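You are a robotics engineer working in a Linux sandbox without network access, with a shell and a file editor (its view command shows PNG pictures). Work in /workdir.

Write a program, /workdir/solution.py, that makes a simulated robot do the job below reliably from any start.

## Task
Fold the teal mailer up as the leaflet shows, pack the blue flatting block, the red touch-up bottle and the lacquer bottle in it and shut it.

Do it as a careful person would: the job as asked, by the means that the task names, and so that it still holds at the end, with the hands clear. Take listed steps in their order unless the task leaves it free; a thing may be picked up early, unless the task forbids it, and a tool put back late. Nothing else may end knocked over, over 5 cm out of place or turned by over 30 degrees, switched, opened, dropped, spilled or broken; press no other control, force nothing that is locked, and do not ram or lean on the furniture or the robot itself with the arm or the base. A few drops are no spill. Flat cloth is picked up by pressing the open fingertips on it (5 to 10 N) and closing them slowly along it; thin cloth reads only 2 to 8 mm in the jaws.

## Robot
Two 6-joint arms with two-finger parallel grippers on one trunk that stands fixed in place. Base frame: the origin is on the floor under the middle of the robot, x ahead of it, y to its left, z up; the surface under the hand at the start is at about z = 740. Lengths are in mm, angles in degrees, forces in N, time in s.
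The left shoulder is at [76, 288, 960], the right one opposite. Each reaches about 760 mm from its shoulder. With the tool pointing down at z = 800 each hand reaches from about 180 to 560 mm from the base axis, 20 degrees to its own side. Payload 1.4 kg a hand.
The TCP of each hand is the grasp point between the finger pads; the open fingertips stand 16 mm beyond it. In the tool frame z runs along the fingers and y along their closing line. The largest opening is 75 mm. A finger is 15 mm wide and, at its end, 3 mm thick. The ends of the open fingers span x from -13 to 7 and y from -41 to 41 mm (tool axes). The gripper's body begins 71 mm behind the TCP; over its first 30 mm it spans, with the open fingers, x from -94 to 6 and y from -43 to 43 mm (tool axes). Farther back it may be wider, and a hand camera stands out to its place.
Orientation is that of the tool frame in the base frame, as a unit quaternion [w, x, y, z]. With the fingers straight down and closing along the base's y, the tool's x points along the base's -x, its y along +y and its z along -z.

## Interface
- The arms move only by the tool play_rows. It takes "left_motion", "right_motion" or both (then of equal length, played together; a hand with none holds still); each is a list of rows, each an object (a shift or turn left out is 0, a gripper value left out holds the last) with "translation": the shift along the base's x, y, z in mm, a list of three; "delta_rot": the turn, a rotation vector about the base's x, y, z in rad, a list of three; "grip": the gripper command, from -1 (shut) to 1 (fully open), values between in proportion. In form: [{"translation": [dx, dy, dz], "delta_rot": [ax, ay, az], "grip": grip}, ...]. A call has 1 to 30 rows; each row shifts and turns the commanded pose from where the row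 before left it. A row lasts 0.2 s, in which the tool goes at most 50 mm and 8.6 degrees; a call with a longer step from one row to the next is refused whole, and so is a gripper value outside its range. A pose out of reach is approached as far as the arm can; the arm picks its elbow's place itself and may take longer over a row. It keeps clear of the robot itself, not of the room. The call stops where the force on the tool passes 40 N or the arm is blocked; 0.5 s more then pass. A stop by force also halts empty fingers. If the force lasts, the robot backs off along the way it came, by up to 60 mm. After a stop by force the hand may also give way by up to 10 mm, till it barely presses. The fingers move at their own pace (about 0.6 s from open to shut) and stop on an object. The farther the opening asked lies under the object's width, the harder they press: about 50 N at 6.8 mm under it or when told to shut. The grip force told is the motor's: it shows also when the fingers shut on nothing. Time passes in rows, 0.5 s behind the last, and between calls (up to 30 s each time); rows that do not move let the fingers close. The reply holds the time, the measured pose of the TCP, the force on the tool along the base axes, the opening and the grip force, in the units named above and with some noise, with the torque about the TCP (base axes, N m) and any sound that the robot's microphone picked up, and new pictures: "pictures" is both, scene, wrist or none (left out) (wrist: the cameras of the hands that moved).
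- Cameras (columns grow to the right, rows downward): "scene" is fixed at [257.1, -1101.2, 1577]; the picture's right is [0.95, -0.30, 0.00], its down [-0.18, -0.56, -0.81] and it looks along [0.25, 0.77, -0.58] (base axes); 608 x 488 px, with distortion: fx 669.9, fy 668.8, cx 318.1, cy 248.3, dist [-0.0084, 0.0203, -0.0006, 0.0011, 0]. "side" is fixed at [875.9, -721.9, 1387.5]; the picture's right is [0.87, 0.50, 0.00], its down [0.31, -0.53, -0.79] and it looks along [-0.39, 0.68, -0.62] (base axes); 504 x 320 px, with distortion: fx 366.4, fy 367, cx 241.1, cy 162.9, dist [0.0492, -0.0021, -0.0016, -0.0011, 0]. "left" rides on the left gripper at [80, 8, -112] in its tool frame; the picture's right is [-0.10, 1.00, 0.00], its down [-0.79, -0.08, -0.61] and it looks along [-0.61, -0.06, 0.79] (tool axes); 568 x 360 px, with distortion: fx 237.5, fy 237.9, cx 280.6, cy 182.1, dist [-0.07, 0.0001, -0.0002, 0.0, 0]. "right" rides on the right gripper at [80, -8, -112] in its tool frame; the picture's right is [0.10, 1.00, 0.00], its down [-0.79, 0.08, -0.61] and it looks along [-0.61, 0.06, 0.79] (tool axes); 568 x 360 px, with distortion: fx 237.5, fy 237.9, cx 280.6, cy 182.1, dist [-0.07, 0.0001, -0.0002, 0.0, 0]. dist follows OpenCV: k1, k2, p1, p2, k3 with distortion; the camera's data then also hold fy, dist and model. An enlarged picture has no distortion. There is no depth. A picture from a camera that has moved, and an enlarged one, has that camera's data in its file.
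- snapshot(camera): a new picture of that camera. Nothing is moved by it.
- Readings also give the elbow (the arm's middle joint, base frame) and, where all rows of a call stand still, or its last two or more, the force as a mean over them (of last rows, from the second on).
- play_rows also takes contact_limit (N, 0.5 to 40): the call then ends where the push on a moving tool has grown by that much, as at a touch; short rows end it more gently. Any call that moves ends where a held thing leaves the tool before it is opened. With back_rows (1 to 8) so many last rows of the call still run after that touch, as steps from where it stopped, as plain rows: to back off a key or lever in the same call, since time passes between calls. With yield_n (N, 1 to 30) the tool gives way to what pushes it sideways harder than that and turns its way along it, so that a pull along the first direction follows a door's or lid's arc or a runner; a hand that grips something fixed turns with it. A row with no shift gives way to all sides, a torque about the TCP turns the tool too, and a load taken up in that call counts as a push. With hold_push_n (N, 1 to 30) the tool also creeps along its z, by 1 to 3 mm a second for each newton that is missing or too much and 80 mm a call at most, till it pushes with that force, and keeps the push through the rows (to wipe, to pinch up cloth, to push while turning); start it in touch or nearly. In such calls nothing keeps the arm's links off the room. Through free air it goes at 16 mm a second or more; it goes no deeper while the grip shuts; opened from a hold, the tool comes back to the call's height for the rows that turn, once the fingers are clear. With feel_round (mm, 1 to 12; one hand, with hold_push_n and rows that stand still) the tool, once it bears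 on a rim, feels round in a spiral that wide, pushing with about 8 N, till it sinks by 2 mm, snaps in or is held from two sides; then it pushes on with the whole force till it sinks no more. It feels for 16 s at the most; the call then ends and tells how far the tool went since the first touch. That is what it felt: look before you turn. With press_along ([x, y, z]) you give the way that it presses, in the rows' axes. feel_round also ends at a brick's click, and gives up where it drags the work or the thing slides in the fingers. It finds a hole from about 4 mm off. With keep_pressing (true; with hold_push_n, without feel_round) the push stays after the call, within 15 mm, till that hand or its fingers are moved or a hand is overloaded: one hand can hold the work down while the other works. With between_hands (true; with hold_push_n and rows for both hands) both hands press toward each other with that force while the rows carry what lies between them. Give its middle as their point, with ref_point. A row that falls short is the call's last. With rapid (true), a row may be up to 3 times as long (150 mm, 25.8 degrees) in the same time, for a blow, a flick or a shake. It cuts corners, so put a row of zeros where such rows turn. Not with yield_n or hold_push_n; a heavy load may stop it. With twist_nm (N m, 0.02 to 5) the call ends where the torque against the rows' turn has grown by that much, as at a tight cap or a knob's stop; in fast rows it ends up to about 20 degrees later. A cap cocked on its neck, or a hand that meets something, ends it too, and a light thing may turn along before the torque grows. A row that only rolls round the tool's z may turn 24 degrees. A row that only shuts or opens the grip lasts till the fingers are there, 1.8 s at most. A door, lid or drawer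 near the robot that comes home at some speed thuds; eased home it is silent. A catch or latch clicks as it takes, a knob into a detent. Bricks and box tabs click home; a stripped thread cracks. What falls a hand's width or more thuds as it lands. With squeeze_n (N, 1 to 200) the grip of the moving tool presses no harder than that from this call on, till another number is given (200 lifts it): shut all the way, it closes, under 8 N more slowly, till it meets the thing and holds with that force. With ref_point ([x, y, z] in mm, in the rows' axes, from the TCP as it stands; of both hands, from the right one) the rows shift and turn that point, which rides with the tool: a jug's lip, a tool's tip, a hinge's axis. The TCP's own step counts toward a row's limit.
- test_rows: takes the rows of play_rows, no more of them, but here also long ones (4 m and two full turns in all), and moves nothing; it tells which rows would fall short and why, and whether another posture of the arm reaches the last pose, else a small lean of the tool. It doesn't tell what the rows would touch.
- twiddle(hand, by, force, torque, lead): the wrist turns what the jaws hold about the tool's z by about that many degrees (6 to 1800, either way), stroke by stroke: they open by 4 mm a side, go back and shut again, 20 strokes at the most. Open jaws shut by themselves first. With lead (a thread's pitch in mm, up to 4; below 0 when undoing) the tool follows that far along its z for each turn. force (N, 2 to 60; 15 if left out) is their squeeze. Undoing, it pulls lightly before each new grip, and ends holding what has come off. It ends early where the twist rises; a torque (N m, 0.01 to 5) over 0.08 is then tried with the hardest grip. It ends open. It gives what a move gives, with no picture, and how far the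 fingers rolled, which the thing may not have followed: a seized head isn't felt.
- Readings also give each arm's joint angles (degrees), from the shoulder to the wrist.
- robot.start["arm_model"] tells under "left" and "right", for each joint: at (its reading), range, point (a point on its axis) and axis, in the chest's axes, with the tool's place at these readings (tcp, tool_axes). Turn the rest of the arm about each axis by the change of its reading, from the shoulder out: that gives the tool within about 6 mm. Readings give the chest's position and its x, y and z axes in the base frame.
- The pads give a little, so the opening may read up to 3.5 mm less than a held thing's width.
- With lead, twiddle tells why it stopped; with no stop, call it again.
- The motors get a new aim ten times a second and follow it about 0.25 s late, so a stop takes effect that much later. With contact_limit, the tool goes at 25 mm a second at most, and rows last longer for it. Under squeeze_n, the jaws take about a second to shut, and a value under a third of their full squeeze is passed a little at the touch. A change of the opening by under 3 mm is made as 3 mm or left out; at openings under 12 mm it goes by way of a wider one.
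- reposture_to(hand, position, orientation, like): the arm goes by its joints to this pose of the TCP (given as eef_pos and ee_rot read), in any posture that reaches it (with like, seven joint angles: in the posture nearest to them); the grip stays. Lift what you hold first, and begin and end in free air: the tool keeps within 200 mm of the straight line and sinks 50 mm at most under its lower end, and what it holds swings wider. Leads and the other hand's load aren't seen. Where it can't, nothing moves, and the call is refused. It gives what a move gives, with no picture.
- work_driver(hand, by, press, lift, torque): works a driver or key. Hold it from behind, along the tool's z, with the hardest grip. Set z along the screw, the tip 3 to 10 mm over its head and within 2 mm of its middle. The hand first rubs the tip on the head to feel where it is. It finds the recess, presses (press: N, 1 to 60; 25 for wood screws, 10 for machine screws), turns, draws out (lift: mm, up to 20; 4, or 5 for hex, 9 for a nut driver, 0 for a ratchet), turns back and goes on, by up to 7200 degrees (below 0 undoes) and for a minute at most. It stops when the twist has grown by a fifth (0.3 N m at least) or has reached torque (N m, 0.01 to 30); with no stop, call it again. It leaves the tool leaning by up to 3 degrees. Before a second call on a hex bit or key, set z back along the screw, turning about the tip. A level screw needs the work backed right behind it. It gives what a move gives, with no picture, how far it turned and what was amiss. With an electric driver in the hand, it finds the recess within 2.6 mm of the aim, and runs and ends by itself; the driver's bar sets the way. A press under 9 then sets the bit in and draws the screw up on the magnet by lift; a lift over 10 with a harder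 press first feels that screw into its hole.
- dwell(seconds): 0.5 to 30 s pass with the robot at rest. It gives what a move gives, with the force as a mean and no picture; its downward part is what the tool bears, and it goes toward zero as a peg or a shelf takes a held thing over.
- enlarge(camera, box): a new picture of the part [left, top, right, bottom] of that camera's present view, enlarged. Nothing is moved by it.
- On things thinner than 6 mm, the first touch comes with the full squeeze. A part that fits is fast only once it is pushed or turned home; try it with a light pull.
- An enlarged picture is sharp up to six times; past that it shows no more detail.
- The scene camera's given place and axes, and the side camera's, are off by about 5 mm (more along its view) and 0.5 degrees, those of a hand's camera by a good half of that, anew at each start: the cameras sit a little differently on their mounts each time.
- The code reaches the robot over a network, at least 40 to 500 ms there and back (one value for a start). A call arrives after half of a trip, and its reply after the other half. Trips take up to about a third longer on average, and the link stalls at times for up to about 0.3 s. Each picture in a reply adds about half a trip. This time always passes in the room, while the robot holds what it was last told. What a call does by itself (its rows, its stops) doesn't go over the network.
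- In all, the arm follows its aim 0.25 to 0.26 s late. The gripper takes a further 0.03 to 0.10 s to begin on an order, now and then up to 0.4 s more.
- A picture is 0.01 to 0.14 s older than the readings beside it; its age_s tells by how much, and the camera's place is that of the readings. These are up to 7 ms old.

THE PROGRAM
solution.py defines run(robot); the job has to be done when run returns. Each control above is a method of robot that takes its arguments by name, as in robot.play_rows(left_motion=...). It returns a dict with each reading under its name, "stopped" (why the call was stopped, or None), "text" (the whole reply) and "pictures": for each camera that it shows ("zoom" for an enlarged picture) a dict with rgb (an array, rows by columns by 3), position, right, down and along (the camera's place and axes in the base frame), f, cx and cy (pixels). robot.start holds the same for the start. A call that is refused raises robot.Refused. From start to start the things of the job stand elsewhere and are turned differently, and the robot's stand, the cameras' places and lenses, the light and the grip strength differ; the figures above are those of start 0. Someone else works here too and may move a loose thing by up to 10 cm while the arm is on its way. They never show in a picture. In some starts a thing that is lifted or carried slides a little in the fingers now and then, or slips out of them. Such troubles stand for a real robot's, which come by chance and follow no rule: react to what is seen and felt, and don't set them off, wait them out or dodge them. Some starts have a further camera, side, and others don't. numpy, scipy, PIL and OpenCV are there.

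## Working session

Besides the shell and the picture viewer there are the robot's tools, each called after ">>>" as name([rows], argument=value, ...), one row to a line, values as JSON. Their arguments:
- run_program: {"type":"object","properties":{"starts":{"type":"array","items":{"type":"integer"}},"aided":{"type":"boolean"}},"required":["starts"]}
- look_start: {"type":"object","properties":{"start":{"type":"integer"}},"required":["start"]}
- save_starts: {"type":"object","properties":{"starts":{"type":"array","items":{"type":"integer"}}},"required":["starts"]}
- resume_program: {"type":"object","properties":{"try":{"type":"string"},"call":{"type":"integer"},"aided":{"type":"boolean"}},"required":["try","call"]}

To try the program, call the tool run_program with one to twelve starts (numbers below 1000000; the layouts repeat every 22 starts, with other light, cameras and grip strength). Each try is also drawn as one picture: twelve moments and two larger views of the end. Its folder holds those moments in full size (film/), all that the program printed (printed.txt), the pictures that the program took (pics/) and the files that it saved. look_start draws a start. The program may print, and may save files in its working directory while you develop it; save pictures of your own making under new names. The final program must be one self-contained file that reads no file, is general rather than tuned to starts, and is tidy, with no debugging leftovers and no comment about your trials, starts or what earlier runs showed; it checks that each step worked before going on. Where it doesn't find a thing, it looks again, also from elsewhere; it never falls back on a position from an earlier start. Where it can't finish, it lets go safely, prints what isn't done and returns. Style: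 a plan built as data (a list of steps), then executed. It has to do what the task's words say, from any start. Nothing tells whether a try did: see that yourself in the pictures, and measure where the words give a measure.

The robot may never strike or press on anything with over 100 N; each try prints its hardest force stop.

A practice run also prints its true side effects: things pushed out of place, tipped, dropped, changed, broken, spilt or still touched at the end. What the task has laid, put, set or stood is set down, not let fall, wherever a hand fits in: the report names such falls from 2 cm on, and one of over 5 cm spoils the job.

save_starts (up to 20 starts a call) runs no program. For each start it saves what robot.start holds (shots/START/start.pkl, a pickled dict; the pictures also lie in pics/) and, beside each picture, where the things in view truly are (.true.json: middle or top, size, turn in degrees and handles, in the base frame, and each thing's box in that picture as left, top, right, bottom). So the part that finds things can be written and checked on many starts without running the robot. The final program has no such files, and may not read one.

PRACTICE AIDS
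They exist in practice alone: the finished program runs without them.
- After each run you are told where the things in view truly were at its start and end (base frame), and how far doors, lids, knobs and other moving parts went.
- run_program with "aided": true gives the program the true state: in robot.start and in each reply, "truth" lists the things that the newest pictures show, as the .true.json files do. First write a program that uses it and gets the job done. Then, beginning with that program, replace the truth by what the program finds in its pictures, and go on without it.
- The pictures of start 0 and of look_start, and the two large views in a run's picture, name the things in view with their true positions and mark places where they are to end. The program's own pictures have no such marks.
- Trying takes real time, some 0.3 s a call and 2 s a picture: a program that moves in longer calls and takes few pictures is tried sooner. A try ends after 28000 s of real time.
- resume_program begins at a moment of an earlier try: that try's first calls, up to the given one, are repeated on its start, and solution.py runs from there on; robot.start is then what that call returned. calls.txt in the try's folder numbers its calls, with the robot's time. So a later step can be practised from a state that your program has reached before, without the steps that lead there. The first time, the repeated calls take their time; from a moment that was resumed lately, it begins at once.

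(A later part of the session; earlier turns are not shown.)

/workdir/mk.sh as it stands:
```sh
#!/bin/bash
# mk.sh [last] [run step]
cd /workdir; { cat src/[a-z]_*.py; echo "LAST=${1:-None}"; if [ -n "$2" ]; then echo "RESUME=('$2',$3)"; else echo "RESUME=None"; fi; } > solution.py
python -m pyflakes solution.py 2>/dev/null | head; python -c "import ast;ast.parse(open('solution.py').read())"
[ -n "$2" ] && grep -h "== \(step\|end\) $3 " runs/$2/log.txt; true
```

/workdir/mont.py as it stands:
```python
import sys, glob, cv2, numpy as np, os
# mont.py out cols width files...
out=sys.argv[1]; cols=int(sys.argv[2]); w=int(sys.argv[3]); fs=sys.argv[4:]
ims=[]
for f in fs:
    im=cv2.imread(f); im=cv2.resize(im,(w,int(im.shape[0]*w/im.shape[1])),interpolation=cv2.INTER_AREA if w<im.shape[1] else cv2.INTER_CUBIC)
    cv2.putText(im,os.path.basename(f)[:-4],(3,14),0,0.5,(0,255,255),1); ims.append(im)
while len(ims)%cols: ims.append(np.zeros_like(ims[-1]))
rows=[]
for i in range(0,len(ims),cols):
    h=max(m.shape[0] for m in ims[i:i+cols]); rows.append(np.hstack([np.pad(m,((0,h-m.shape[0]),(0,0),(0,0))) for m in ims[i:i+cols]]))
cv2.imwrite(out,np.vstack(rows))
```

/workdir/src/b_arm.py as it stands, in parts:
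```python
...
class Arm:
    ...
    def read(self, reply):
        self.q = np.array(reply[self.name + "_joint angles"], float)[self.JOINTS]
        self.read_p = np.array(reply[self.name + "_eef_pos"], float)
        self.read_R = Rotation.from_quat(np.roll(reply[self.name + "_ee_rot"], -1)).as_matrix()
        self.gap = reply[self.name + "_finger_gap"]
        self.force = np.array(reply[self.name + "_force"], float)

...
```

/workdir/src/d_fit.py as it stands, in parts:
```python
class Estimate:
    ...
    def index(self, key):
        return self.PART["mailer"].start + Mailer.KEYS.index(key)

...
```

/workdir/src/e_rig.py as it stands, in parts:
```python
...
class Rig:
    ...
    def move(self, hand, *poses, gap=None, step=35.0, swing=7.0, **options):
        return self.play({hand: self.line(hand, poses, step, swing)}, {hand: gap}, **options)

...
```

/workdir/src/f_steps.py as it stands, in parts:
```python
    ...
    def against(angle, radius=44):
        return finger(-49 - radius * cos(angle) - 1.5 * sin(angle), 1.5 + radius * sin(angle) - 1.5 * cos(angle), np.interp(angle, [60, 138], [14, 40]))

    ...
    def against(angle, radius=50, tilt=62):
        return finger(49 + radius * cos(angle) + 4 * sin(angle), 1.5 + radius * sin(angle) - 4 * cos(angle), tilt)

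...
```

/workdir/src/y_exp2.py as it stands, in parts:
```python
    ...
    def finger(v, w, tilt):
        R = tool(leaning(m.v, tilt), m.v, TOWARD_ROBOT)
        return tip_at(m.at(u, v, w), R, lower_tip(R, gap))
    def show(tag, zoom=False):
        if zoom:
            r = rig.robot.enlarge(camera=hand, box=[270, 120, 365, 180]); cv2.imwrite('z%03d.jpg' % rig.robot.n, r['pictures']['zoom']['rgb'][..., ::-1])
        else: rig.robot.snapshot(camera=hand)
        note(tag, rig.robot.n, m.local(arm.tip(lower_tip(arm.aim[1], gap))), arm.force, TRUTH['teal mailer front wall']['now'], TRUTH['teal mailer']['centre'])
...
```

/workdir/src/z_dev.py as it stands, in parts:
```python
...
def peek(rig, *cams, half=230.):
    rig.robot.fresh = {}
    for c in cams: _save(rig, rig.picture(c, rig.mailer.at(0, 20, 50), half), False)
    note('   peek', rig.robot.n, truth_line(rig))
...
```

```bash
cd /workdir && cat src/c_see.py src/d_fit.py src/e_rig.py
```

```text
# ---------------------------------------------------------------- pictures

class View:
    """A picture with its camera. p and R are the camera's place and axes as best known."""

    def __init__(self, name, picture, arm=None):
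        self.name, self.arm = name, arm
        self.image = cv2.GaussianBlur(np.asarray(picture["rgb"], np.float32), (0, 0), 0.7)
        self.given_p = self.p = np.array(picture["position"], float)
        axes = np.column_stack([picture["right"], picture["down"], picture["along"]])
        self.given_R = self.R = Rotation.from_matrix(axes).as_matrix()
        self.f = vec(picture["f"], picture.get("fy", picture["f"]))
        self.centre = vec(picture["cx"], picture["cy"])
        self.dist = np.zeros(5) if picture.get("dist") is None else np.array(picture["dist"], float)
        self.size = vec(*self.image.shape[1::-1])
        if arm:
            self.q, self.tool_R, self.gap = arm.q, arm.read_R, arm.gap
        r, g, b = np.moveaxis(self.image, 2, 0)
        self.green = np.ascontiguousarray(g)
        self.teal = (np.minimum(g, b) - r - np.maximum(0, b - 1.15 * g)) / (r + g + b + 60)
        bench = (r - b) / (r + g + b + 60) > 0.045
        self.label = (self.teal > 0.06).astype(np.float32) - bench
        self.coarse = None

    def project(self, points):
        d = (np.asarray(points, float) - self.p) @ self.R
        x, y = np.moveaxis(d[..., :2] / np.maximum(d[..., 2:], 1e-3), -1, 0)
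        k, r2 = self.dist, np.minimum(x * x + y * y, 3.3)
        radial = 1 + k[0] * r2 + k[1] * r2 ** 2 + k[4] * r2 ** 3
        bent = np.stack([x * radial + 2 * k[2] * x * y + k[3] * (r2 + 2 * x * x),
                         y * radial + k[2] * (r2 + 2 * y * y) + 2 * k[3] * x * y], -1)
        return np.where(((d[..., 2] > 15) & (r2 < 3.2))[..., None], self.centre + self.f * bent, -1e4)

    def rays(self, pixels):
        K = np.array([[self.f[0], 0, self.centre[0]], [0, self.f[1], self.centre[1]], [0, 0, 1]])
        flat = cv2.undistortPoints(np.asarray(pixels, float).reshape(-1, 1, 2), K, self.dist)[:, 0]
        return np.c_[flat, np.ones(len(flat))] @ self.R.T

    def shows(self, pixels, border=4):
        return np.all((pixels > border) & (pixels < self.size - 1 - border), -1)

    @staticmethod
    def sample(layer, pixels):
        return cv2.remap(layer, np.asarray(pixels, np.float32), None, cv2.INTER_LINEAR)

    def overlap(self, frames, shrink=4):
        """How much of a mailer with these panel frames would fall on teal, less what would fall on the bench."""
        size = (self.size / shrink).astype(int)
        if self.coarse is None:
            grid = np.stack(np.meshgrid(np.arange(size[0]), np.arange(size[1])), -1) * shrink
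            straight = np.dstack([(grid - self.centre) / self.f, np.ones(size[::-1])])
            self.coarse = self.sample(cv2.blur(self.label, (shrink, shrink)),
                                      self.project(self.p + 100 * straight @ self.R.T))
        mask = np.zeros(size[::-1], np.uint8)
        for name, (R, p) in frames.items():
            d = (PANELS[name][3] @ R[:, :2].T + p + R[:, 2] * CARD / 2 - self.p) @ self.R
            if d[:, 2].max() > 20:
                pixels = (self.centre + self.f * d[:, :2] / np.maximum(d[:, 2:], 10)) / shrink
                cv2.fillPoly(mask, [np.round(pixels * 8).astype(np.int32)], 1, cv2.LINE_8, 3)
        return float((self.coarse * mask).sum())


def crossings(frames, eye, points):
    """For each ray from the eye and each panel: how far along it meets the panel (1: at its point)."""
    found = np.full((len(points), len(NAMES)), np.inf)
    for index, name in enumerate(NAMES):
        R, p = frames[name]
        origin, rays = (eye - p) @ R, (points - eye) @ R
        for face in (0, CARD):
            t = (face - origin[2]) / (rays[:, 2] + 1e-9)
            met = (t > 0) & inside(PANELS[name][3], origin[:2] + t[:, None] * rays[:, :2])
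            found[met, index] = np.minimum(found[met, index], t[met])
    return found


def expected_edges(frames, view):
    """The points where the picture should show the end of a teal face, against the room or against a cut edge."""
    R = np.array([frames[name][0] for name in NAMES])[RIM_PANEL]
    normal, out = R[:, :, 2], np.einsum("nij,nj->ni", R[:, :, :2], RIM_OUT)
    P = np.einsum("nij,nj->ni", R[:, :, :2], RIM_POINT) + np.array([frames[name][1] for name in NAMES])[RIM_PANEL]
    facing = ((view.p - P) * normal).sum(1) / np.linalg.norm(view.p - P, axis=1)
    P = P + normal * (facing[:, None] > 0) * CARD
    k = np.flatnonzero(view.shows(view.project(P)) & (np.abs(facing) > 0.15))
    P, out, along, panel = P[k], out[k], np.cross(normal[k], out[k]), RIM_PANEL[k]
    distance = np.linalg.norm(P - view.p, axis=1)
    ray = (P - view.p) / distance[:, None]
    across = np.cross(ray, along)
    across *= (np.sign((across * out).sum(1)) / np.linalg.norm(across, axis=1))[:, None]
    before = crossings(frames, view.p, P - out)
    before[np.arange(len(k)), panel] = np.inf
    cut = np.where(RIM_CREASE[k], 0, CARD * np.maximum(0, -(out * ray).sum(1)))
    beyond = crossings(frames, view.p, P + across * (cut + 1.2)[:, None]).min(1, initial=np.inf)
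    free = np.isinf(beyond)
    use = (before.min(1, initial=np.inf) > 1 - 2 / distance) & (free | (cut * view.f[0] / distance > 1.2) & (beyond > 1))
    pixels = view.project(P)
    n = (view.project(P + along) - pixels)[:, ::-1] * [1, -1]
    n *= (np.sign(((view.project(P + across) - pixels) * n).sum(1)) / (np.linalg.norm(n, axis=1) + 1e-9))[:, None]
    return {"P": P[use], "pixel": pixels[use], "normal": n[use], "panel": panel[use], "free": free[use]}


def find_edges(view, edges, reach):
    """How far from each expected point, along its normal, the picture has such an edge, and whether it has one."""
    if not len(edges["P"]):
        return np.zeros(0), np.zeros(0, bool)
    reach = np.broadcast_to(reach, len(edges["P"]))[:, None]
    s = np.arange(-np.ceil(reach.max()) - 2, np.ceil(reach.max()) + 2.1, 0.5)
    n = edges["normal"][:, None]
    line = edges["pixel"][:, None] + n * s[:, None]
    beside = [line + n[..., ::-1] * [shift, -shift] for shift in (-2, 0, 2)]
    teal = np.array([view.sample(view.teal, points) for points in beside])
    green = np.array([view.sample(view.green, points) for points in beside])
    fades = (teal[..., :-6] - teal[..., 6:]).min(0)
    darkens = 0.25 * ((green[..., :-6] - green[..., 6:]) / (green[..., :-6] + 20)).min(0)
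    valid = (teal[1, :, :-6] > 0.08) & view.shows(line[:, 3:-3], 3)
    score, s = np.where(edges["free"][:, None], fades, np.maximum(fades, darkens)) * valid, s[3:-3]
    peak = (score >= np.roll(score, 1, 1)) & (score > np.roll(score, -1, 1)) & (score > 0.05) & (np.abs(s) <= reach)
    peak &= np.roll(valid, 1, 1) & np.roll(valid, -1, 1)
    j = np.argmax(peak * (np.minimum(score, 0.15) + 0.05) / (1 + (s / (0.6 * reach)) ** 2), 1).clip(1, len(s) - 2)
    a, b, c = (score[np.arange(len(j)), j + k] for k in (-1, 0, 1))
    return s[j] + 0.25 * np.clip((a - c) / np.minimum(a - 2 * b + c, -1e-6), -1, 1), peak[np.arange(len(j)), j]


def find_fingertip(view, near):
    """The pixel of the dark fingertip that points up the picture near a pixel, or None."""
    x, y = np.round(near).astype(int)
    patch = cv2.resize(view.image[y - 14:y + 16, x - 14:x + 15].max(2), None, fx=4, fy=4, interpolation=cv2.INTER_CUBIC)
    dark, light = np.percentile(patch[-24:], 12), np.median(patch[:12])
    if light < 1.6 * dark or patch[:12].min() < 0.7 * light:
        return None
    parts = cv2.connectedComponents((patch < (dark + light) / 2).astype(np.uint8))[1]
    rows, columns = np.nonzero(parts == np.bincount(parts[-4], minlength=2)[1:].argmax() + 1)
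    if not len(rows) or rows.min() < 12:
        return None
    return vec(x - 14 + (columns[rows < rows.min() + 6].mean() - 1.5) / 4, y - 14 + (rows.min() - 2) / 4)


class Estimate:
    """What is known about the arms' errors, the fixed cameras and the mailer, refined with every picture."""
    PART = {"left": slice(0, 18), "right": slice(18, 36), "scene": slice(36, 42), "side": slice(42, 48),
            "left play": slice(48, 54), "right play": slice(54, 60), "mailer": slice(60, 60 + len(Mailer.KEYS))}
    EDGE_NOISE = 2.0

    def __init__(self, arms):
        self.arms = arms
        self.x = np.zeros(self.PART["mailer"].stop)
        fixed = vec(6, 6, 6, 0.5, 0.5, 0.5)
        self.cov = np.diag(np.r_[Arm.ERROR_SPREAD, Arm.ERROR_SPREAD, fixed, fixed, np.zeros(len(self.x) - 48)] ** 2)
        self.random = np.random.default_rng(0)

    @property
    def mailer(self):
        return Mailer(self.x[self.PART["mailer"]])

    def index(self, key):
        return self.PART["mailer"].start + Mailer.KEYS.index(key)

    def spread(self, key):
        return np.sqrt(self.cov[self.index(key), self.index(key)])

    def forget(self, indices, spread):
        self.cov[indices, :] = self.cov[:, indices] = 0
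        self.cov[indices, indices] = np.square(spread)

    def expect(self, key, value=None, spread=0.0):
        """Take a new guess for one of the mailer's values."""
        if value is not None:
            self.x[self.index(key)] = value
        self.forget([self.index(key)], spread)

    def loosen(self, keys, spread):
        for key in keys:
            self.cov[self.index(key), self.index(key)] += spread ** 2

    def trust_cameras(self):
        self.forget(np.arange(48), 0)

    def place(self, view, x=None):
        x = self.x if x is None else x
        error = x[self.PART[view.name]]
        if view.arm:
            R, t = view.arm.drift(view.q, error, x[self.PART[view.name + " play"]])
            view.p = R @ (view.given_p + view.tool_R @ error[12:15]) + t
            view.R = R @ rot(view.tool_R @ np.radians(error[15:])) @ view.given_R
        else:
            view.p, view.R = view.given_p + error[:3], rot(np.radians(error[3:])) @ view.given_R
        return view

    def camera_motion(self, view):
        """How the camera shifts and turns with each value."""
        motion = np.zeros((6, len(self.x)))
        self.place(view)
        p, R = view.p, view.R
        for part in [view.name] + [view.name + " play"] * bool(view.arm):
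            for i in range(self.PART[part].start, self.PART[part].stop):
                if self.cov[i, i] > 0:
                    self.place(view, self.x + 0.1 * np.eye(len(self.x))[i])
                    motion[:, i] = np.r_[view.p - p, rotvec(view.R @ R.T)] / 0.1
        self.place(view)
        return motion

    def slopes(self, view, motion, mailer, frames, P, normal, panel):
        """How each edge point moves along its normal in the picture with each value."""
        pixel = view.project(P)
        G = np.stack([((view.project(P + 0.1 * axis) - pixel) * normal).sum(1) / 0.1 for axis in np.eye(3)], 1)
        J = -np.hstack([G, np.cross(P - view.p, G)]) @ motion
        columns = [G, np.radians(np.cross(P - mailer.p, G))]
        for k, name in enumerate(CREASES):
            (R, p), (_, point, axis, _) = frames[name], PANELS[name]
            columns.append((np.radians((np.cross(R @ axis, P - p - R @ point) * G).sum(1)) * HANGS_ON[panel, k])[:, None])
        J[:, self.PART["mailer"]] = np.hstack(columns)
        return J

    def root(self):
        values, vectors = np.linalg.eigh(self.cov)
        return vectors[:, values > 1e-9] * np.sqrt(values[values > 1e-9])

    def search(self, views, motions, root, tries):
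        """A rough fit by the areas of teal, for when the guess may be far off."""
        places = [(view.p, view.R) for view in views]

        def score(z):
            change = root @ z
            frames, total = Mailer((self.x + change)[self.PART["mailer"]]).frames(), 0.0
            for view, motion, (p, R) in zip(views, motions, places):
                twist = motion @ change
                view.p, view.R = p + twist[:3], rot(twist[3:]) @ R
                total += view.overlap(frames)
            return total - 0.5 * z @ z

        best = np.zeros(root.shape[1])
        for width in (1.2, 0.8, 0.5, 0.35, 0.25, 0.15, 0.1):
            guesses = np.vstack([best, best + width * self.random.standard_normal((tries, len(best)))])
            top = guesses[np.argsort([-score(z) for z in guesses])[:5]]
            best = max([top[0], top.mean(0)], key=score)
        return best

    def fit(self, views, tries=0):
        """Bring the estimate into line with these pictures. Gives the share of expected edges found in each."""
        for hand in HANDS:
            self.x[self.PART[hand + " play"]] = 0
            self.forget(np.arange(len(self.x))[self.PART[hand + " play"]], Arm.PLAY_SPREAD)
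        motions = [self.camera_motion(view) for view in views]
        root, x0 = self.root(), self.x.copy()
        z = self.search(views, motions, root, tries) if tries else np.zeros(root.shape[1])
        for width in np.array([1, 0.7, 0.45, 0.3, 0.2, 0.1, 0.05, 0]) * (1.0 if tries else 2.5):
            self.x = x0 + root @ z
            mailer = self.mailer
            frames, rows, misses, reaches, shares = mailer.frames(), [], [], [], []
            for view, motion in zip(views, motions):
                edges = expected_edges(frames, self.place(view))
                J = self.slopes(view, motion, mailer, frames, edges["P"], edges["normal"], edges["panel"]) @ root
                reach = np.clip(width * np.linalg.norm(J, axis=1), 0, 32) + 3
                miss, found = find_edges(view, edges, reach)
                rows.append(J[found]), misses.append(miss[found]), reaches.append(reach[found])
                shares.append(found.sum() / (len(found) + 1))
            J, miss, reach = np.vstack(rows), np.concatenate(misses), np.concatenate(reaches)
            step = np.zeros(len(z))
            for soft in (1, 0.5, 0.35, 0.35):
                weight = 1 / (1 + ((miss - J @ step) / (soft * reach)) ** 2) ** 2 / (self.EDGE_NOISE * reach / 3) ** 2
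                information = np.eye(len(z)) + J.T @ (J * weight[:, None])
                step = np.linalg.solve(information, J.T @ (weight * miss) - z)
            z = z + step
        self.x, self.cov = x0 + root @ z, root @ np.linalg.solve(information, root.T)
        self.share_errors()
        for view in views:
            self.place(view)
        return shares

    def fit_fingertips(self, view):
        """The fingertips in a hand's own picture tell how its camera sits on the mount."""
        points = view.arm.read_p + np.array([[5.7, s * (view.gap / 2 + 2), 16] for s in (-1, 1)]) @ view.tool_R.T
        mount = np.arange(12, 18) + self.PART[view.name].start

        def pixels(error):
            view.p = view.given_p + view.tool_R @ error[:3]
            view.R = rot(view.tool_R @ np.radians(error[3:])) @ view.given_R
            return view.project(points)

        expected = pixels(self.x[mount])
        seen = [find_fingertip(view, pixel) for pixel in expected]
        if all(pixel is not None for pixel in seen):
            J = np.zeros((4, len(self.x)))
            J[:, mount] = np.column_stack([(pixels(self.x[mount] + 0.1 * e) - expected).ravel() / 0.1 for e in np.eye(6)])
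            miss, noise = (seen - expected).ravel(), J @ self.cov @ J.T + 1.5 ** 2 * np.eye(4)
            if miss @ np.linalg.solve(noise, miss) < 20:
                gain = self.cov @ J.T @ np.linalg.inv(noise)
                self.x, self.cov = self.x + gain @ miss, self.cov - gain @ J @ self.cov
        self.share_errors()

    def share_errors(self):
        for hand in HANDS:
            self.arms[hand].error = self.x[self.PART[hand]].copy()


# ---------------------------------------------------------------- moving and looking

class Rig:
    """The robot, moved in true poses."""

    def __init__(self, robot):
        self.robot = robot
        self.arms = {hand: Arm(hand, robot.start) for hand in HANDS}
        self.known = Estimate(self.arms)
        self.fixed = {name: View(name, picture) for name, picture in robot.start["pictures"].items() if name not in HANDS}
        self.stopped = None

    @property
    def mailer(self):
        return self.known.mailer

    def take(self, reply):
        for arm in self.arms.values():
            if arm.name + "_eef_pos" in reply:
                arm.read(reply)
        return reply

    def line(self, hand, poses, step=35.0, swing=7.0):
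        """Poses a row apart, on straight lines from the hand's present aim through the given ones."""
        (p, R), path = self.arms[hand].aim, []
        for p_next, R_next in poses:
            change = rotvec(R_next @ R.T)
            n = int(np.ceil(max(np.linalg.norm(p_next - p) / step, np.degrees(np.linalg.norm(change)) / swing, 0.5)))
            path += [(p + (p_next - p) * t, rot(change * t) @ R) for t in np.arange(1, n + 1) / n]
            p, R = p_next, R_next
        return path

    def play(self, paths, gaps=None, **options):
        """Run paths {hand: poses}, together. gaps {hand: opening, or one for each pose}. False if it was cut short."""
        n = max(len(path) for path in paths.values())
        rows = {}
        for hand, path in paths.items():
            arm, gap = self.arms[hand], (gaps or {}).get(hand)
            p, R = arm.command
            rows[hand] = []
            for i in range(n):
                k = (i * len(path)) // n
                p_next, R_next = arm.command_for(*path[k])
                shift, change = p_next - p, rotvec(R_next @ R.T)
                shift *= min(1, 48 / (np.linalg.norm(shift) + 1e-9))
                change *= min(1, 0.147 / (np.linalg.norm(change) + 1e-9))
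                row = {"translation": shift.tolist(), "delta_rot": change.tolist()}
                if gap is not None:
                    row["grip"] = float(np.clip((gap if np.isscalar(gap) else gap[k]) / 37.5 - 1, -1, 1))
                rows[hand].append(row)
                p, R = p + shift, rot(change) @ R
            arm.command, arm.aim = (p, R), path[-1]
        for first in range(0, n, 30):
            try:
                reply = self.take(self.robot.play_rows(**{h + "_motion": r[first:first + 30] for h, r in rows.items()}, **options))
                self.stopped = reply["stopped"] or ("out of reach" if "out of reach" in reply["text"] else None)
            except self.robot.Refused as refusal:
                self.stopped = str(refusal)
            if self.stopped:
                for hand in paths:
                    self.arms[hand].resync()
                return False
        return True

    def move(self, hand, *poses, gap=None, step=35.0, swing=7.0, **options):
        return self.play({hand: self.line(hand, poses, step, swing)}, {hand: gap}, **options)

    def shift(self, hand, by, **options):
        p, R = self.arms[hand].aim
        return self.move(hand, (p + by, R), **options)

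    def grip(self, hand, gap, **options):
        return self.play({hand: [self.arms[hand].aim] * 2}, {hand: gap}, **options)

    def wait(self, seconds):
        self.take(self.robot.dwell(seconds=seconds))

    def picture(self, name, around=None, half=300.0):
        if name in HANDS:
            reply = self.take(self.robot.snapshot(camera=name))
            return self.known.place(View(name, reply["pictures"][name], self.arms[name]))
        if around is None:
            return self.known.place(View(name, self.take(self.robot.snapshot(camera=name))["pictures"][name]))
        camera = self.known.place(self.fixed[name])
        size = camera.size / 2 * min(1, 2 * half * camera.f[0] / np.linalg.norm(around - camera.p) / camera.size[0])
        middle = np.clip(camera.project(around), size, camera.size - size)
        box = [int(round(value)) for value in np.r_[middle - size, middle + size]]
        return self.known.place(View(name, self.take(self.robot.enlarge(camera=name, box=box))["pictures"]["zoom"]))

    def look(self, *cameras, tries=0):
        """Fit the mailer to new pictures. The arms' errors may change with it, and their aims are kept true."""
        before = {hand: arm.drift(arm.aim_q, arm.error) for hand, arm in self.arms.items()}
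        views = [self.picture(name, self.mailer.at(0, 30, 40)) for name in cameras]
        self.shares = self.known.fit(views, tries)
        for hand, arm in self.arms.items():
            (R0, t0), (R1, t1), (p, R) = before[hand], arm.drift(arm.aim_q, arm.error), arm.aim
            arm.aim = (R1 @ R0.T @ (p - t0) + t1, R1 @ R0.T @ R)
        return views
```

```bash
cd /workdir && cat src/f_steps.py src/y_exp.py src/y_exp2.py src/z_dev.py
```

```text
# ---------------------------------------------------------------- steps
TOWARD_ROBOT = vec(-1, 0, 0)


def rest_pose(hand):
    return vec(290, 330 * OUTWARD[hand], 960), tool(-UP, vec(0, 1, 0), TOWARD_ROBOT)


def reaching(arm, point, tilt, roll=0):
    """Fingers leaning away from the arm's base, the camera on the near side unless rolled."""
    out = unit([*(point - arm.base)[:2], 0])
    return tool(leaning(out, tilt), np.cross(UP, out), -out - UP) @ turn(UP, roll * OUTWARD[arm.name])


def watching(arm, target, distance, tilt, roll):
    """A pose from which the hand's camera looks at a target."""
    R = reaching(arm, target, tilt, roll)
    return target - R @ (vec(80, 0, -112) + distance * vec(-0.61, 0, 0.79)), R


def rest(rig, *hands):
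    hands = hands or HANDS
    paths = {}
    for hand in hands:
        p, R = rig.arms[hand].aim
        paths[hand] = rig.line(hand, [(vec(p[0], p[1], max(p[2], 880)), R), rest_pose(hand)])
    rig.play(paths)


def calibrate(rig, first):
    for hand in HANDS:
        arm, count = rig.arms[hand], 0
        rest(rig, OTHER[hand])
        for tilt, roll in ((0, 0), (20, 0), (15, 70), (35, 60), (15, -60)):
            for distance in (260, 320, 380, 440):
                p, R = watching(arm, rig.mailer.at(0, 40), distance, tilt, roll)
                if p[2] > TABLE + 85 and arm.inverse(p, R)[1] > 8:
                    rig.move(hand, (p, R), gap=75)
                    if first and count < 3:
                        rig.known.fit_fingertips(rig.picture(hand))
                    rig.look(hand, tries=80 if first and count < 3 else 0)
                    note(hand, tilt, roll, distance, rig.shares, arm.error[:6], arm.error[12:15], rig.mailer.state[[0, 1, 5]])
                    count += 1
                    break
    rest(rig)


def press_down(rig, points, axes):
    """Shut fingertips onto the card."""
    for height, step in ((45, 35), (10, 20), (-7, 4)):
        rig.play({h: rig.line(h, [tip_at(points[h] + UP * height, axes[h])], step) for h in points}, dict.fromkeys(points, 0))


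def slide(rig, goal, goal_yaw):
    for _ in range(4):
        m = rig.mailer
        change = wrap(goal_yaw - m["yaw"])
        note("slide", m.state[[0, 1, 5]])
        if abs(change) < 6 and np.linalg.norm((goal - m.p)[:2]) < 15:
            return
        change = np.clip(change, -60, 60)
        arms = {h: 92 * heading(90 * OUTWARD[h] - change / 2) for h in HANDS}
        axes = {h: reaching(rig.arms[h], goal + arms[h], 25) for h in HANDS}
        press_down(rig, {h: m.p + arms[h] for h in HANDS}, axes)
        n = int(max(abs(change) / 5, np.linalg.norm(goal - m.p) / 10, 2))
        ends = {h: [m.p + (goal - m.p) * t + turn(UP, change * t) @ arms[h] for t in np.arange(1, n + 1) / n] for h in HANDS}
        rig.play({h: [tip_at(P - 7 * UP, axes[h]) for P in ends[h]] for h in HANDS})
        for _ in range(2):
            lag = {h: (ends[h][-1] - rig.arms[h].tip()) * [1, 1, 0] for h in HANDS}
            note("lag", lag)
            rig.play({h: rig.line(h, [(rig.arms[h].aim[0] + lag[h], axes[h])], 10) for h in HANDS})
        rig.play({h: rig.line(h, [(rig.arms[h].pose()[0] + 8 * UP, axes[h]), (rig.arms[h].pose()[0] + 90 * UP, axes[h])]) for h in HANDS})
        for key, value, spread in (("x", goal[0], 20), ("y", goal[1], 20), ("yaw", m["yaw"] + change, 10)):
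            rig.known.expect(key, value, spread)
        rig.look("left", "right", "scene", tries=60)


def lower_tip(R, gap):
    """The inner corner of the lower fingertip, in the tool's axes."""
    return vec(0, -np.sign(R[2, 1]) * gap / 2, 16)


def front_hand(m):
    return "left" if m.v[1] < 0 else "right"


def wall_grip(m, hand, u, angle, camera, lean=0, height=32):
    """The pose that holds the front wall by its faces."""
    up = -m.v * cos(angle) + m.R[:, 2] * sin(angle)
    R = tool(-up * cos(lean) + m.u * sin(lean), np.cross(up, m.u), camera)
    return tip_at(m.at(u, -49, CARD / 2) + up * height, R)


def raise_front(rig):
    m = rig.mailer
    hand, holder, gap = front_hand(m), OTHER[front_hand(m)], 42
    u = -28 * np.sign(m.u[0])
    arm = rig.arms[hand]

    def finger(v, w, tilt):
        R = tool(leaning(m.v, tilt), m.v, TOWARD_ROBOT)
        return tip_at(m.at(u, v, w), R, lower_tip(R, gap))

    def show(tag):
        note(tag, m.local(arm.tip(lower_tip(arm.aim[1], gap))), "holder", m.local(rig.arms[holder].tip()), arm.force)

    R = tool(leaning(-m.v, 48), m.v, TOWARD_ROBOT)
    rig.play({holder: rig.line(holder, [tip_at(m.at(u, 22, 60), R)]), hand: rig.line(hand, [finger(-124, 40, 14)])}, {holder: 0, hand: gap})
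    rig.move(holder, tip_at(m.at(u, 22, 12), R))
    rig.move(holder, tip_at(m.at(u, 18, -20), R), step=5)
    rig.move(hand, finger(-124, 9, 14))
    rig.move(hand, finger(-124, -5, 14), step=3.5)
    show("down")
    rig.move(hand, finger(-114 + 28, -3, 14), step=5)
    show("edge")
    rig.play({hand: [finger(-49 - 65 * cos(t) + 26 - t / 4, 65 * sin(t) + 1, 14) for t in (0, 2, 4, 6, 9, 12, 16, 20, 24, 28, 32, 36, 40)]})
    show("40")
    peek(rig, hand)

    def against(angle, radius=44):
        return finger(-49 - radius * cos(angle) - 1.5 * sin(angle), 1.5 + radius * sin(angle) - 1.5 * cos(angle), np.interp(angle, [60, 138], [14, 40]))

    rig.move(hand, *[against(t) for t in (60, 75, 90)], step=10)
    show("90")
    peek(rig, hand)
    rig.move(hand, *[against(t) for t in (105, 120, 138)], step=10)
    show("138")
    for _ in range(2):
        rig.shift(hand, 0.8 * (against(136)[0] - arm.pose()[0]), step=6)
        show("more")
    peek(rig, hand, "scene")
    rig.wait(25)
    rig.move(hand, *[against(t) for t in (120, 100, 80, 65)], step=12)
    peek(rig, hand)
    rig.shift(holder, 30 * UP)
    rig.shift(holder, 70 * UP + 60 * m.v)
    rig.known.expect("front", 82, 8)
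    rig.known.loosen(["x", "y"], 6), rig.known.loosen(["yaw"], 3)
    rig.look(hand, holder)
    m = rig.mailer
    rig.move(hand, wall_grip(m, hand, u, 88, TOWARD_ROBOT), step=12)
    rig.grip(hand, 0)
    note("pinch", arm.gap, rig.mailer.state[[0, 1, 5, 6]])
    rig.pinch = u


def raise_back(rig):
    m = rig.mailer
    holder, hand, u = front_hand(m), OTHER[front_hand(m)], rig.pinch
    arm = rig.arms[hand]

    def finger(v, w, tilt=62):
        return tip_at(m.at(u, v, w), tool(leaning(-m.v, tilt), m.v, TOWARD_ROBOT))

    def against(angle, radius=50, tilt=62):
        return finger(49 + radius * cos(angle) + 4 * sin(angle), 1.5 + radius * sin(angle) - 4 * cos(angle), tilt)

    def show(tag):
        note(tag, m.local(arm.tip()), "holder", m.local(rig.arms[holder].tip()), arm.force)

    rig.move(hand, finger(300, 80), finger(295, 14), gap=0)
    rig.move(holder, *[wall_grip(m, holder, u, t, TOWARD_ROBOT) for t in (75, 62, 52)], swing=4)
    peek(rig, "scene", hand)
    rig.move(hand, finger(235, 14), step=15)
    rig.move(holder, *[wall_grip(m, holder, u, t, TOWARD_ROBOT) for t in (62, 75, 88)], swing=4)
    rig.move(hand, finger(215, 40), against(22, 160), against(38, 150), against(45, 100), against(52), step=15)
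    show("52")
    peek(rig, "scene")
    rig.move(hand, *[against(t) for t in (70, 90)], step=10)
    show("90")
    rig.move(hand, *[against(t) for t in (105, 120, 138)], step=8)
    show("138")
    peek(rig, "scene", holder)
    for _ in range(2):
        goal = against(136)[0] + (rig.arms[holder].pose()[0] - rig.arms[holder].aim[0]) * [1, 1, 0]
        rig.shift(hand, 0.8 * (goal - arm.pose()[0]), step=6)
        show("more")
    peek(rig, "scene", holder)
    rig.wait(25)
    rig.move(hand, *[against(t) for t in (120, 100, 80, 60)], finger(200, 40), step=15)
    peek(rig, "scene", hand, holder)


def aided_start(rig):
    t = TRUTH['teal mailer']
    for k, v, s in (('x', t['centre'][0], 5), ('y', t['centre'][1], 5), ('z', 740, 0), ('yaw', t['yaw'], 1)): rig.known.expect(k, v, s)
    rest(rig); rig.look('scene')
def aided_move(rig, name, hand, to):
    t = TRUTH[name]; P = vec(*t['centre']); arm = rig.arms[hand]; to = vec(*to, P[2])
    R = reaching(arm, P, 15)
    if 'block' in name: R = tool(-UP, heading(t['yaw'] + 90), TOWARD_ROBOT)
    rig.move(hand, (P + 80 * UP, R), gap=75); rig.move(hand, (P + 12 * UP, R), step=15); rig.grip(hand, 0, squeeze_n=20)
    rig.move(hand, (P + 30 * UP, R), (to + 30 * UP, R)); rig.move(hand, (to + 10 * UP, R), step=6); rig.grip(hand, 75, squeeze_n=200); rig.shift(hand, 90 * UP)
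def trust(rig): rig.known.trust_cameras(); rig.loud = 1
def dev_plan():
    return [(aided_start,), (calibrate, True), (aided_move, 'blue flatting block', 'right', (530, -390)), (aided_move, 'red touch-up bottle', 'left', (480, 400)),
            (trust,), (slide, vec(420, 20, 740), 180), (raise_front,), (raise_back,)]
def edge_test(rig):
    m = rig.mailer
    hand, holder, gap = front_hand(m), OTHER[front_hand(m)], 42
    u = -28 * np.sign(m.u[0]); arm = rig.arms[hand]
    def finger(v, w, tilt):
        R = tool(leaning(m.v, tilt), m.v, TOWARD_ROBOT)
        return tip_at(m.at(u, v, w), R, lower_tip(R, gap))
    def show(tag, zoom=False):
        if zoom:
            r = rig.robot.enlarge(camera=hand, box=[270, 120, 365, 180]); cv2.imwrite('z%03d.jpg' % rig.robot.n, r['pictures']['zoom']['rgb'][..., ::-1])
        else: rig.robot.snapshot(camera=hand)
        note(tag, rig.robot.n, m.local(arm.tip(lower_tip(arm.aim[1], gap))), arm.force, TRUTH['teal mailer front wall']['now'], TRUTH['teal mailer']['centre'])
    R = tool(leaning(-m.v, 48), m.v, TOWARD_ROBOT)
    rig.play({holder: rig.line(holder, [tip_at(m.at(u, 22, 60), R)]), hand: rig.line(hand, [finger(-124, 40, 14)])}, {holder: 0, hand: gap})
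    rig.move(holder, tip_at(m.at(u, 22, 12), R))
    rig.move(holder, tip_at(m.at(u, 18, -20), R), step=5)
    for tilt, over in ((14, 28), (4, 28), (24, 28)):
        rig.move(hand, finger(-124, 25, tilt), finger(-124, 9, tilt))
        rig.move(hand, finger(-124, -5, tilt), step=3.5); show("down %d" % tilt, True)
        for o in (0, 12, over):
            rig.move(hand, finger(-114 + o, -3, tilt), step=5); show("edge", o == over)
        for w in (0, 3, 6, 9, 14):
            rig.move(hand, finger(-114 + over, w, tilt), step=1.5); show("lift %d" % w, w == 6)
        rig.move(hand, finger(-124, 25, tilt))
_plan0 = dev_plan
def dev_plan(): return _plan0()[:6] + [(edge_test,)]
# ---------------------------------------------------------------- DEV ONLY
import os, pickle, traceback
np.set_printoptions(precision=1, suppress=True, linewidth=220, legacy='1.25')
_log = open('log.txt', 'w'); TRUTH = {}
def _fmt(x):
    if isinstance(x, (float, np.floating)): return '%.2f' % x if abs(x) < 2 else '%.1f' % x
    if isinstance(x, (list, tuple)): return '[' + ' '.join(_fmt(y) for y in x) + ']'
    if isinstance(x, dict): return '{' + ' '.join(f'{k}:{_fmt(v)}' for k, v in x.items()) + '}'
    return ' '.join(str(x).split())
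def note(*a): print(*[_fmt(x) for x in a], file=_log, flush=True)
def _short(n):
    n = n[12:].replace(' wall top', ' top').replace(' wall', '').replace('lid wing', 'wing').replace(' flap', ''); return n
class Spy:
    def __init__(s, robot, n=0): s.r = robot; s.n = n; s.start = robot.start; s.Refused = robot.Refused; s.fresh = {}; s.note(robot.start)
    def note(s, r):
        for l in r.get('text', '').split('\n'):
            if l and not l.startswith(('time', 'left_', 'right_', 'chest', 'left joints allow', 'right joints allow', 'taken', 'mean')) and 'times; it has' not in l: note('  #', s.n, l[:260])
        for t in r.get('truth') or []:
            if isinstance(t, dict): TRUTH[t['name']] = s.fresh[t['name']] = t
    def __getattr__(s, name):
        def call(**k):
            s.n += 1
            try: r = getattr(s.r, name)(**k)
            except s.Refused as e: note('  # REFUSED', s.n, str(e)[:260]); raise
            s.note(r); return r
        return call
def _abbr(n): return ''.join(w[0] for w in n.split()).upper() if ' ' in n else n
def truth_line(rig):
    f = rig.robot.fresh; m = f.get('teal mailer')
    return ('%s y%s t%s ' % (m['centre'], m['yaw'], m['tilt']) if m else '') + ' '.join('%s=%.0f' % (_abbr(_short(n)), t['now']) for n, t in sorted(f.items()) if 'now' in t and abs(t['now']) > 1.5)
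def _save(rig, v, overlay):
    k = 1.0 if v.size[0] > 560 else 1.2
    im = cv2.resize(v.image[..., ::-1].clip(0, 255).astype(np.uint8), None, fx=k, fy=k)
    if overlay:
        e = expected_edges(rig.mailer.frames(), v); d, ok = find_edges(v, e, 3)
        for p, o in zip(e['pixel'], ok): cv2.circle(im, (round(k * p[0]), round(k * p[1])), 1, (0, 255, 255) if o else (0, 0, 255), -1)
    cv2.imwrite('v%03d_%s.jpg' % (rig.robot.n, v.name), im)
def _keep(rig, views, before=None):
    arms = rig.arms
    pickle.dump(dict(views=views, x=before or (rig.known.x, rig.known.cov), truth=dict(rig.robot.fresh), arms=arms), open('k%03d.pkl' % rig.robot.n, 'wb'))
def peek(rig, *cams, half=230.):
    rig.robot.fresh = {}
    for c in cams: _save(rig, rig.picture(c, rig.mailer.at(0, 20, 50), half), False)
    note('   peek', rig.robot.n, truth_line(rig))
_look = Rig.look
def _dev_look(rig, *cams, **k):
    rig.robot.fresh = {}; views = _look(rig, *cams, **k); m = rig.mailer
    if getattr(rig, 'loud', 0):
        for v in views: _save(rig, v, True)
        note('   look', rig.robot.n, rig.shares, m.state[:6], ' '.join('%s=%.0f' % (_abbr(n), m[n]) for n in CREASES if abs(m[n]) > 1.5), '| true', truth_line(rig))
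    return views
Rig.look = _dev_look
def _dump(rig, name):
    r, rig.robot = rig.robot, None
    import copyreg, io
    class P(pickle.Pickler):
        def reducer_override(s, o):
            if type(o) in (Rig, Arm, Estimate, View, Mailer): return (object.__new__, (object,)) if 0 else (dict, (), None, None, iter([('__cls__', type(o).__name__)] + list(vars(o).items())))
            return NotImplemented
    P(open(name, 'wb')).dump((rig, r.n, TRUTH)); rig.robot = r
def _revive(o, seen):
    if id(o) in seen: return seen[id(o)]
    if isinstance(o, dict):
        if '__cls__' in o:
            x = seen[id(o)] = object.__new__(globals()[o['__cls__']]); vars(x).update({k: _revive(v, seen) for k, v in o.items() if k != '__cls__'}); return x
        x = seen[id(o)] = {}; x.update({k: _revive(v, seen) for k, v in o.items()}); return x
    if isinstance(o, list): return [_revive(v, seen) for v in o]
    return o
def run(robot):
    first = 0
    if RESUME:
        first = RESUME[1]; d, n, t = pickle.load(open('../%s/ck%d.pkl' % RESUME, 'rb')); rig = _revive(d, {}); TRUTH.update(t); rig.robot = Spy(robot, n)
    else: rig = Rig(Spy(robot))
    plan = dev_plan()
    try:
        for i, (step, *args) in list(enumerate(plan))[first:LAST]:
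            note('== step', i, step.__name__, args, 'call', rig.robot.n); _dump(rig, 'ck%d.pkl' % i); step(rig, *args)
        note('== end', i + 1, 'call', rig.robot.n); _dump(rig, 'ck%d.pkl' % (i + 1))
    except Exception: note(traceback.format_exc()[-900:])
```

View /workdir/start0/pics/000_scene.png

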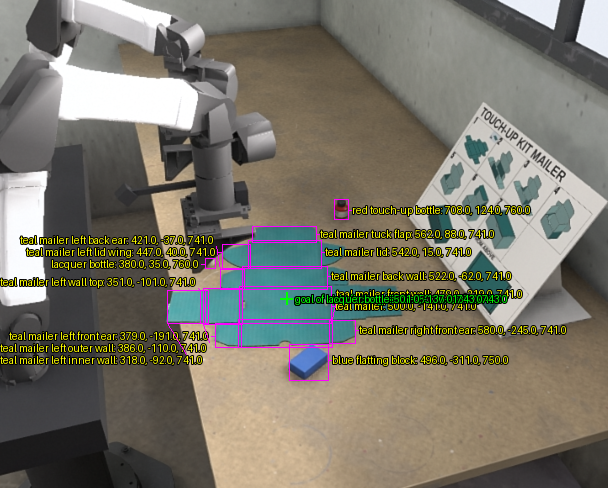

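View /workdir/tmp/leaf.png

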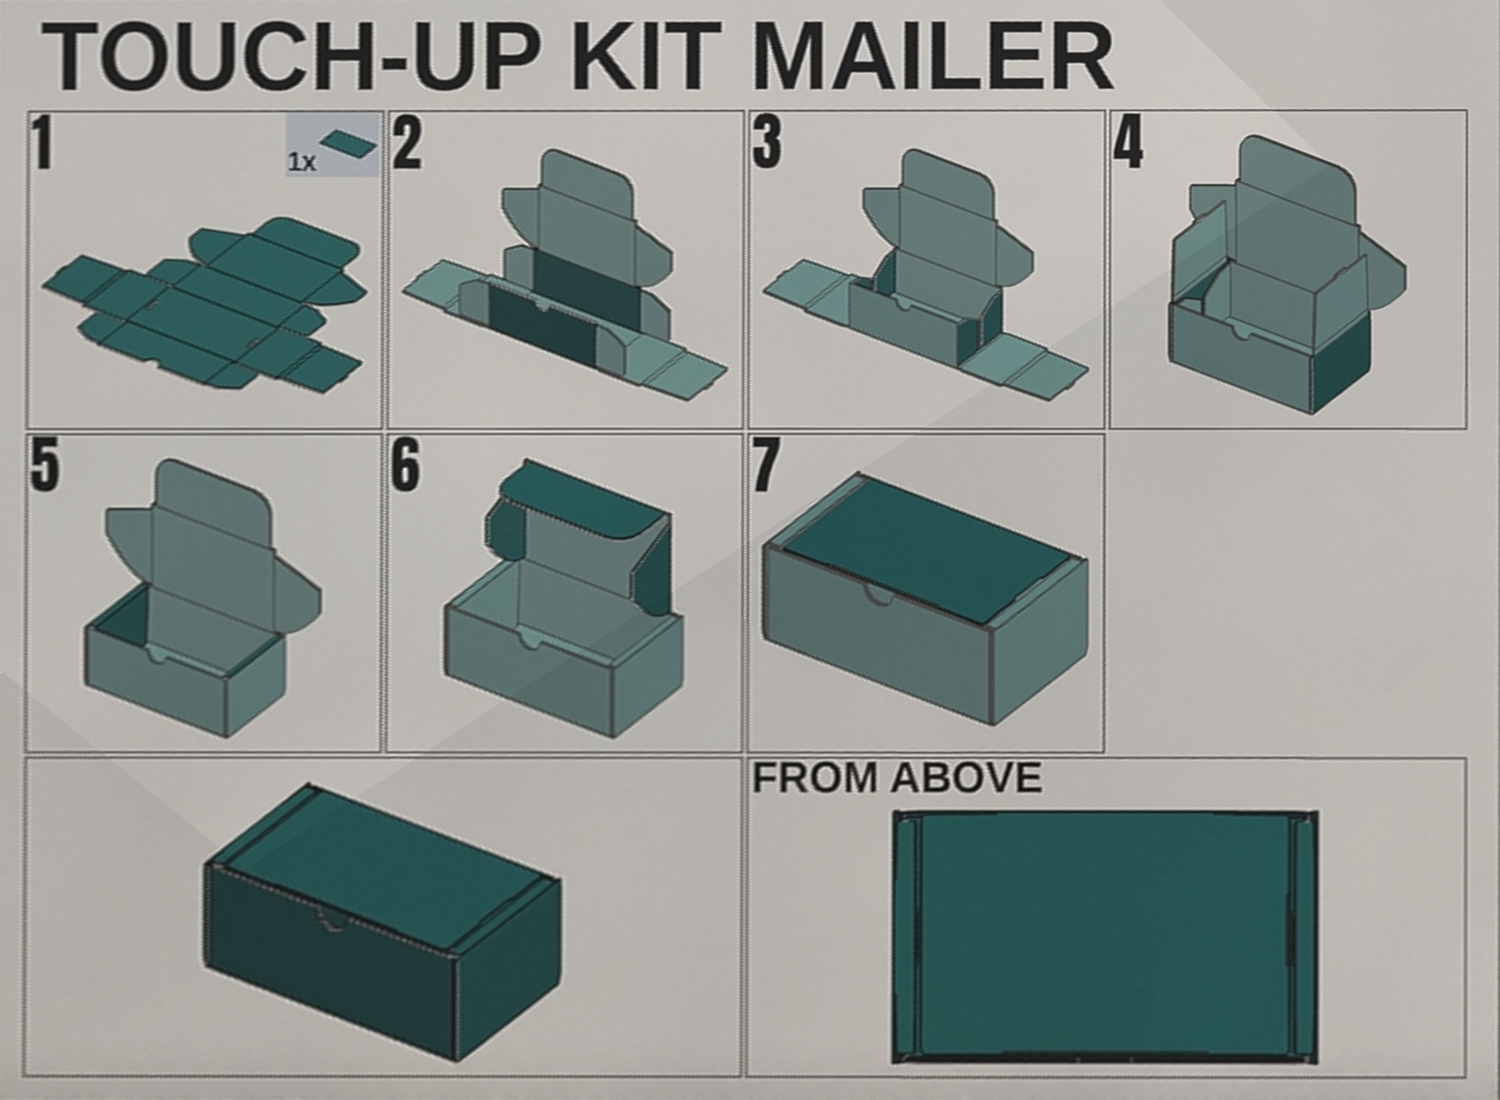

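```bash
cd /workdir && rm src/y_exp2.py && python - <<'E'
s=open('src/f_steps.py').read()
a=s.index('    rig.move(hand, finger(-124, 9, 14))'); b=s.index('    def against(angle, radius=44)')
s=s[:a]+'''    rig.move(hand, finger(-124, 9, 20))
    rig.move(hand, finger(-124, -5, 20), step=3.5)
    show("down")
    rig.move(hand, finger(-114 + 30, -3, 20), step=5)
    show("edge")
    rig.move(hand, finger(-114 + 30, 22, 20), step=1.5)
    show("22")
    peek(rig, hand)
    rig.move(hand, finger(-114 + 33, 32, 20), finger(-114 + 40, 42, 20), step=2.5)
    show("40")
    peek(rig, hand)

'''+s[b:]
s=s.replace("finger(-124, 40, 14)","finger(-124, 40, 20)").replace("np.interp(angle, [60, 138], [14, 40])","np.interp(angle, [90, 138], [20, 40])").replace("for t in (60, 75, 90)], step=10)","for t in (70, 90)], step=6)")
open('src/f_steps.py','w').write(s)
E
./mk.sh 8 025_start8 6
```

```text
== step 6 raise_front [] call 85
```

>>> resume_program(try="025_start8", call=85, aided=true)

```text
start 8: the program ran to its end; ended at 210 s after 47 calls; force stops 0; side effects: none; picture: runs/027_start8/film.png
truly, at the start (base frame, mm): teal mailer middle [442.0, 18.0, 741.0], turned 162.0 degrees; blue flatting block middle [456.0, -307.0, 750.0], turned -114.0 degrees; teal mailer inside top [440.0, 15.0, 743.0], turned 162.0 degrees; red touch-up bottle middle [403.0, 218.0, 760.0], turned 129.0 degrees; lacquer bottle middle [560.0, 326.0, 760.0], turned -149.0 degrees; teal mailer right lid wing middle [298.0, -103.0, 741.0], turned to 0.0 degrees (shut 90.0, open 0.0); teal mailer right back ear middle [318.0, -25.0, 741.0], turned to 0.0 degrees (shut 90.0, open 0.0); teal mailer right front ear middle [368.0, 127.0, 741.0], turned to -0.0 degrees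 (shut 90.0, open 0.0); teal mailer lid middle [391.0, -135.0, 741.0], turned to -0.0 degrees (shut 90.0, open 0.0); teal mailer back wall middle [416.0, -59.0, 741.0], turned to -0.0 degrees (shut 90.0, open 0.0); teal mailer tuck flap middle [367.0, -207.0, 741.0], turned to -0.0 degrees (shut 90.0, open 0.0); teal mailer right wall top middle [295.0, 67.0, 741.0], turned to -0.0 degrees (shut 90.0, open 0.0); teal mailer right outer wall middle [329.0, 56.0, 741.0], turned to -0.0 degrees (shut 90.0, open 0.0); teal mailer right inner wall middle [262.0, 78.0, 741.0], turned to -0.0 degrees (shut 90.0, open 0.0); teal mailer front wall middle [467.0, 95.0, 741.0], turned to 0.0 degrees (shut 90.0, open 0.0); teal mailer left lid wing middle [484.0, -165.0, 741.0], turned to 0.0 degrees (shut 90.0, open 0.0)
truly, at the end (base frame, mm): teal mailer middle [440.0, 29.0, 741.0], turned 175.0 degrees; blue flatting block middle [541.0, -392.0, 750.0], turned -115.0 degrees; teal mailer inside top [439.0, 25.0, 743.0], turned 175.0 degrees; red touch-up bottle middle [478.0, 411.0, 760.0], turned 129.0 degrees; lacquer bottle middle [560.0, 326.0, 760.0], turned -149.0 degrees; teal mailer tuck flap middle [419.0, -208.0, 742.0], turned to 0.0 degrees (shut 90.0, open 0.0); teal mailer front wall middle [446.0, 110.0, 742.0], turned to 0.4 degrees (shut 90.0, open 0.0); teal mailer lid middle [426.0, -132.0, 742.0], turned to -0.0 degrees (shut 90.0, open 0.0); teal mailer right front ear middle [343.0, 118.0, 742.0], turned to 0.1 degrees (shut 90.0, open 0.0); teal mailer right lid wing middle [328.0, -123.0, 742.0], turned to 0.1 degrees (shut 90.0, open 0.0); teal mailer right outer wall middle [321.0, 39.0, 742.0], turned to 0.0 degrees (shut 90.0, open 0.0); teal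 mailer back wall middle [433.0, -52.0, 742.0], turned to 0.0 degrees (shut 90.0, open 0.0); teal mailer left front ear middle [550.0, 100.0, 742.0], turned to 0.1 degrees (shut 90.0, open 0.0); teal mailer left lid wing middle [524.0, -140.0, 742.0], turned to 0.1 degrees (shut 90.0, open 0.0); teal mailer right wall top middle [286.0, 42.0, 742.0], turned to -0.0 degrees (shut 90.0, open 0.0); teal mailer right back ear middle [329.0, -42.0, 742.0], turned to 0.2 degrees (shut 90.0, open 0.0)
truly, parts that move: teal mailer right lid wing turns from 90 (shut) to 0 (open) degrees: 0 at the start, 0 to 0.2 on the way, 0.1 at the end; teal mailer right back ear turns from 90 (shut) to 0 (open) degrees: 0 at the start, 0 to 0.2 on the way, 0.2 at the end; teal mailer right front ear turns from 90 (shut) to 0 (open) degrees: -0 at the start, -0 to 0.1 on the way, 0.1 at the end; teal mailer lid turns from 90 (shut) to 0 (open) degrees: -0 at the start, -0 to -0 on the way, -0 at the end; teal mailer back wall turns from 90 (shut) to 0 (open) degrees: -0 at the start, -0 to -0 on the way, 0 at the end; teal mailer tuck flap turns from 90 (shut) to 0 (open) degrees: -0 at the start, -0 to -0 on the way, 0 at the end; teal mailer right wall top turns from 90 (shut) to 0 (open) degrees: -0 at the start, -0 to -0 on the way, -0 at the end; teal mailer right outer wall turns from 90 (shut) to 0 (open) degrees: -0 at the start, -0 to -0 on the way, 0 at the end
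```

```bash
cd /workdir && d=$(ls -d runs/* | tail -1); echo $d; cat $d/log.txt; python mont.py tmp/m.jpg 4 400 $d/v*.jpg
```

```text
runs/027_start8
== step 6 raise_front [] call 85
down [ 26.2 -124.6 0.9] holder [23. 10.6 3.1] [-0.7 0.7 4.1]
edge [ 25.9 -109.2 1.2] holder [23. 10.5 3.1] [-1. 6.1 4.6]
22 [ 30.2 -91.5 15.5] holder [23. 10.4 3.1] [ 1.2 -1.2 -1.2]
peek 93 [439.0, 29.0, 741.0] y175.0 t0
40 [ 29.1 -78.4 37.8] holder [23. 10.4 3. ] [ 0.2 0. -0.1]
peek 95 [439.0, 29.0, 741.0] y175.0 t0
90 [ 26.3 -53.2 46.8] holder [22.9 10.4 3. ] [-1.2 0.8 -0.6]
peek 97 [439.0, 29.0, 741.0] y175.0 t0
138 [ 28.2 -18.7 35.5] holder [22.9 10.4 3. ] [-2.3 0.1 0.6]
more [ 27.9 -18. 33.5] holder [22.9 10.4 3. ] [-0.8 0.2 0.9]
more [ 28.1 -17.7 33.9] holder [22.9 10.4 3. ] [-0.2 -0.2 0.3]
peek 102 [439.0, 29.0, 741.0] y175.0 t0
peek 105 [440.0, 29.0, 741.0] y175.0 t0
look 109 [0.45 0.29] [430.1 23.1 740. -0. -0. 174. ] front=83 | true [440.0, 29.0, 741.0] y175.0 t0
pinch 0.00 [430.1 23.1 174. 83.2]
== step 7 raise_back [] call 111
peek 115 [440.0, 29.0, 741.0] y175.0 t0
52 [29.7 84.6 39.7] holder [ 26.7 -50.8 36.5] [-1.1 -0.8 1.5]
peek 119 [440.0, 29.0, 741.0] y175.0 t0
90 [32. 54.9 47.9] holder [ 26.7 -50.7 36.5] [-0.5 0.7 -0.1]
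138 [29.6 16. 39.9] holder [ 26.8 -50.7 36.5] [-1.1 -0.6 1. ]
peek 123 [440.0, 29.0, 741.0] y175.0 t0
more [26.2 14.9 40. ] holder [ 26.8 -50.7 36.4] [ 0.2 -1. -0.1]
more [27.2 15.3 38. ] holder [ 26.8 -50.7 36.4] [ 0.1 -0.2 1.5]
peek 127 [440.0, 29.0, 741.0] y175.0 t0
peek 132 [440.0, 29.0, 741.0] y175.0 t0
== end 8 call 132
```

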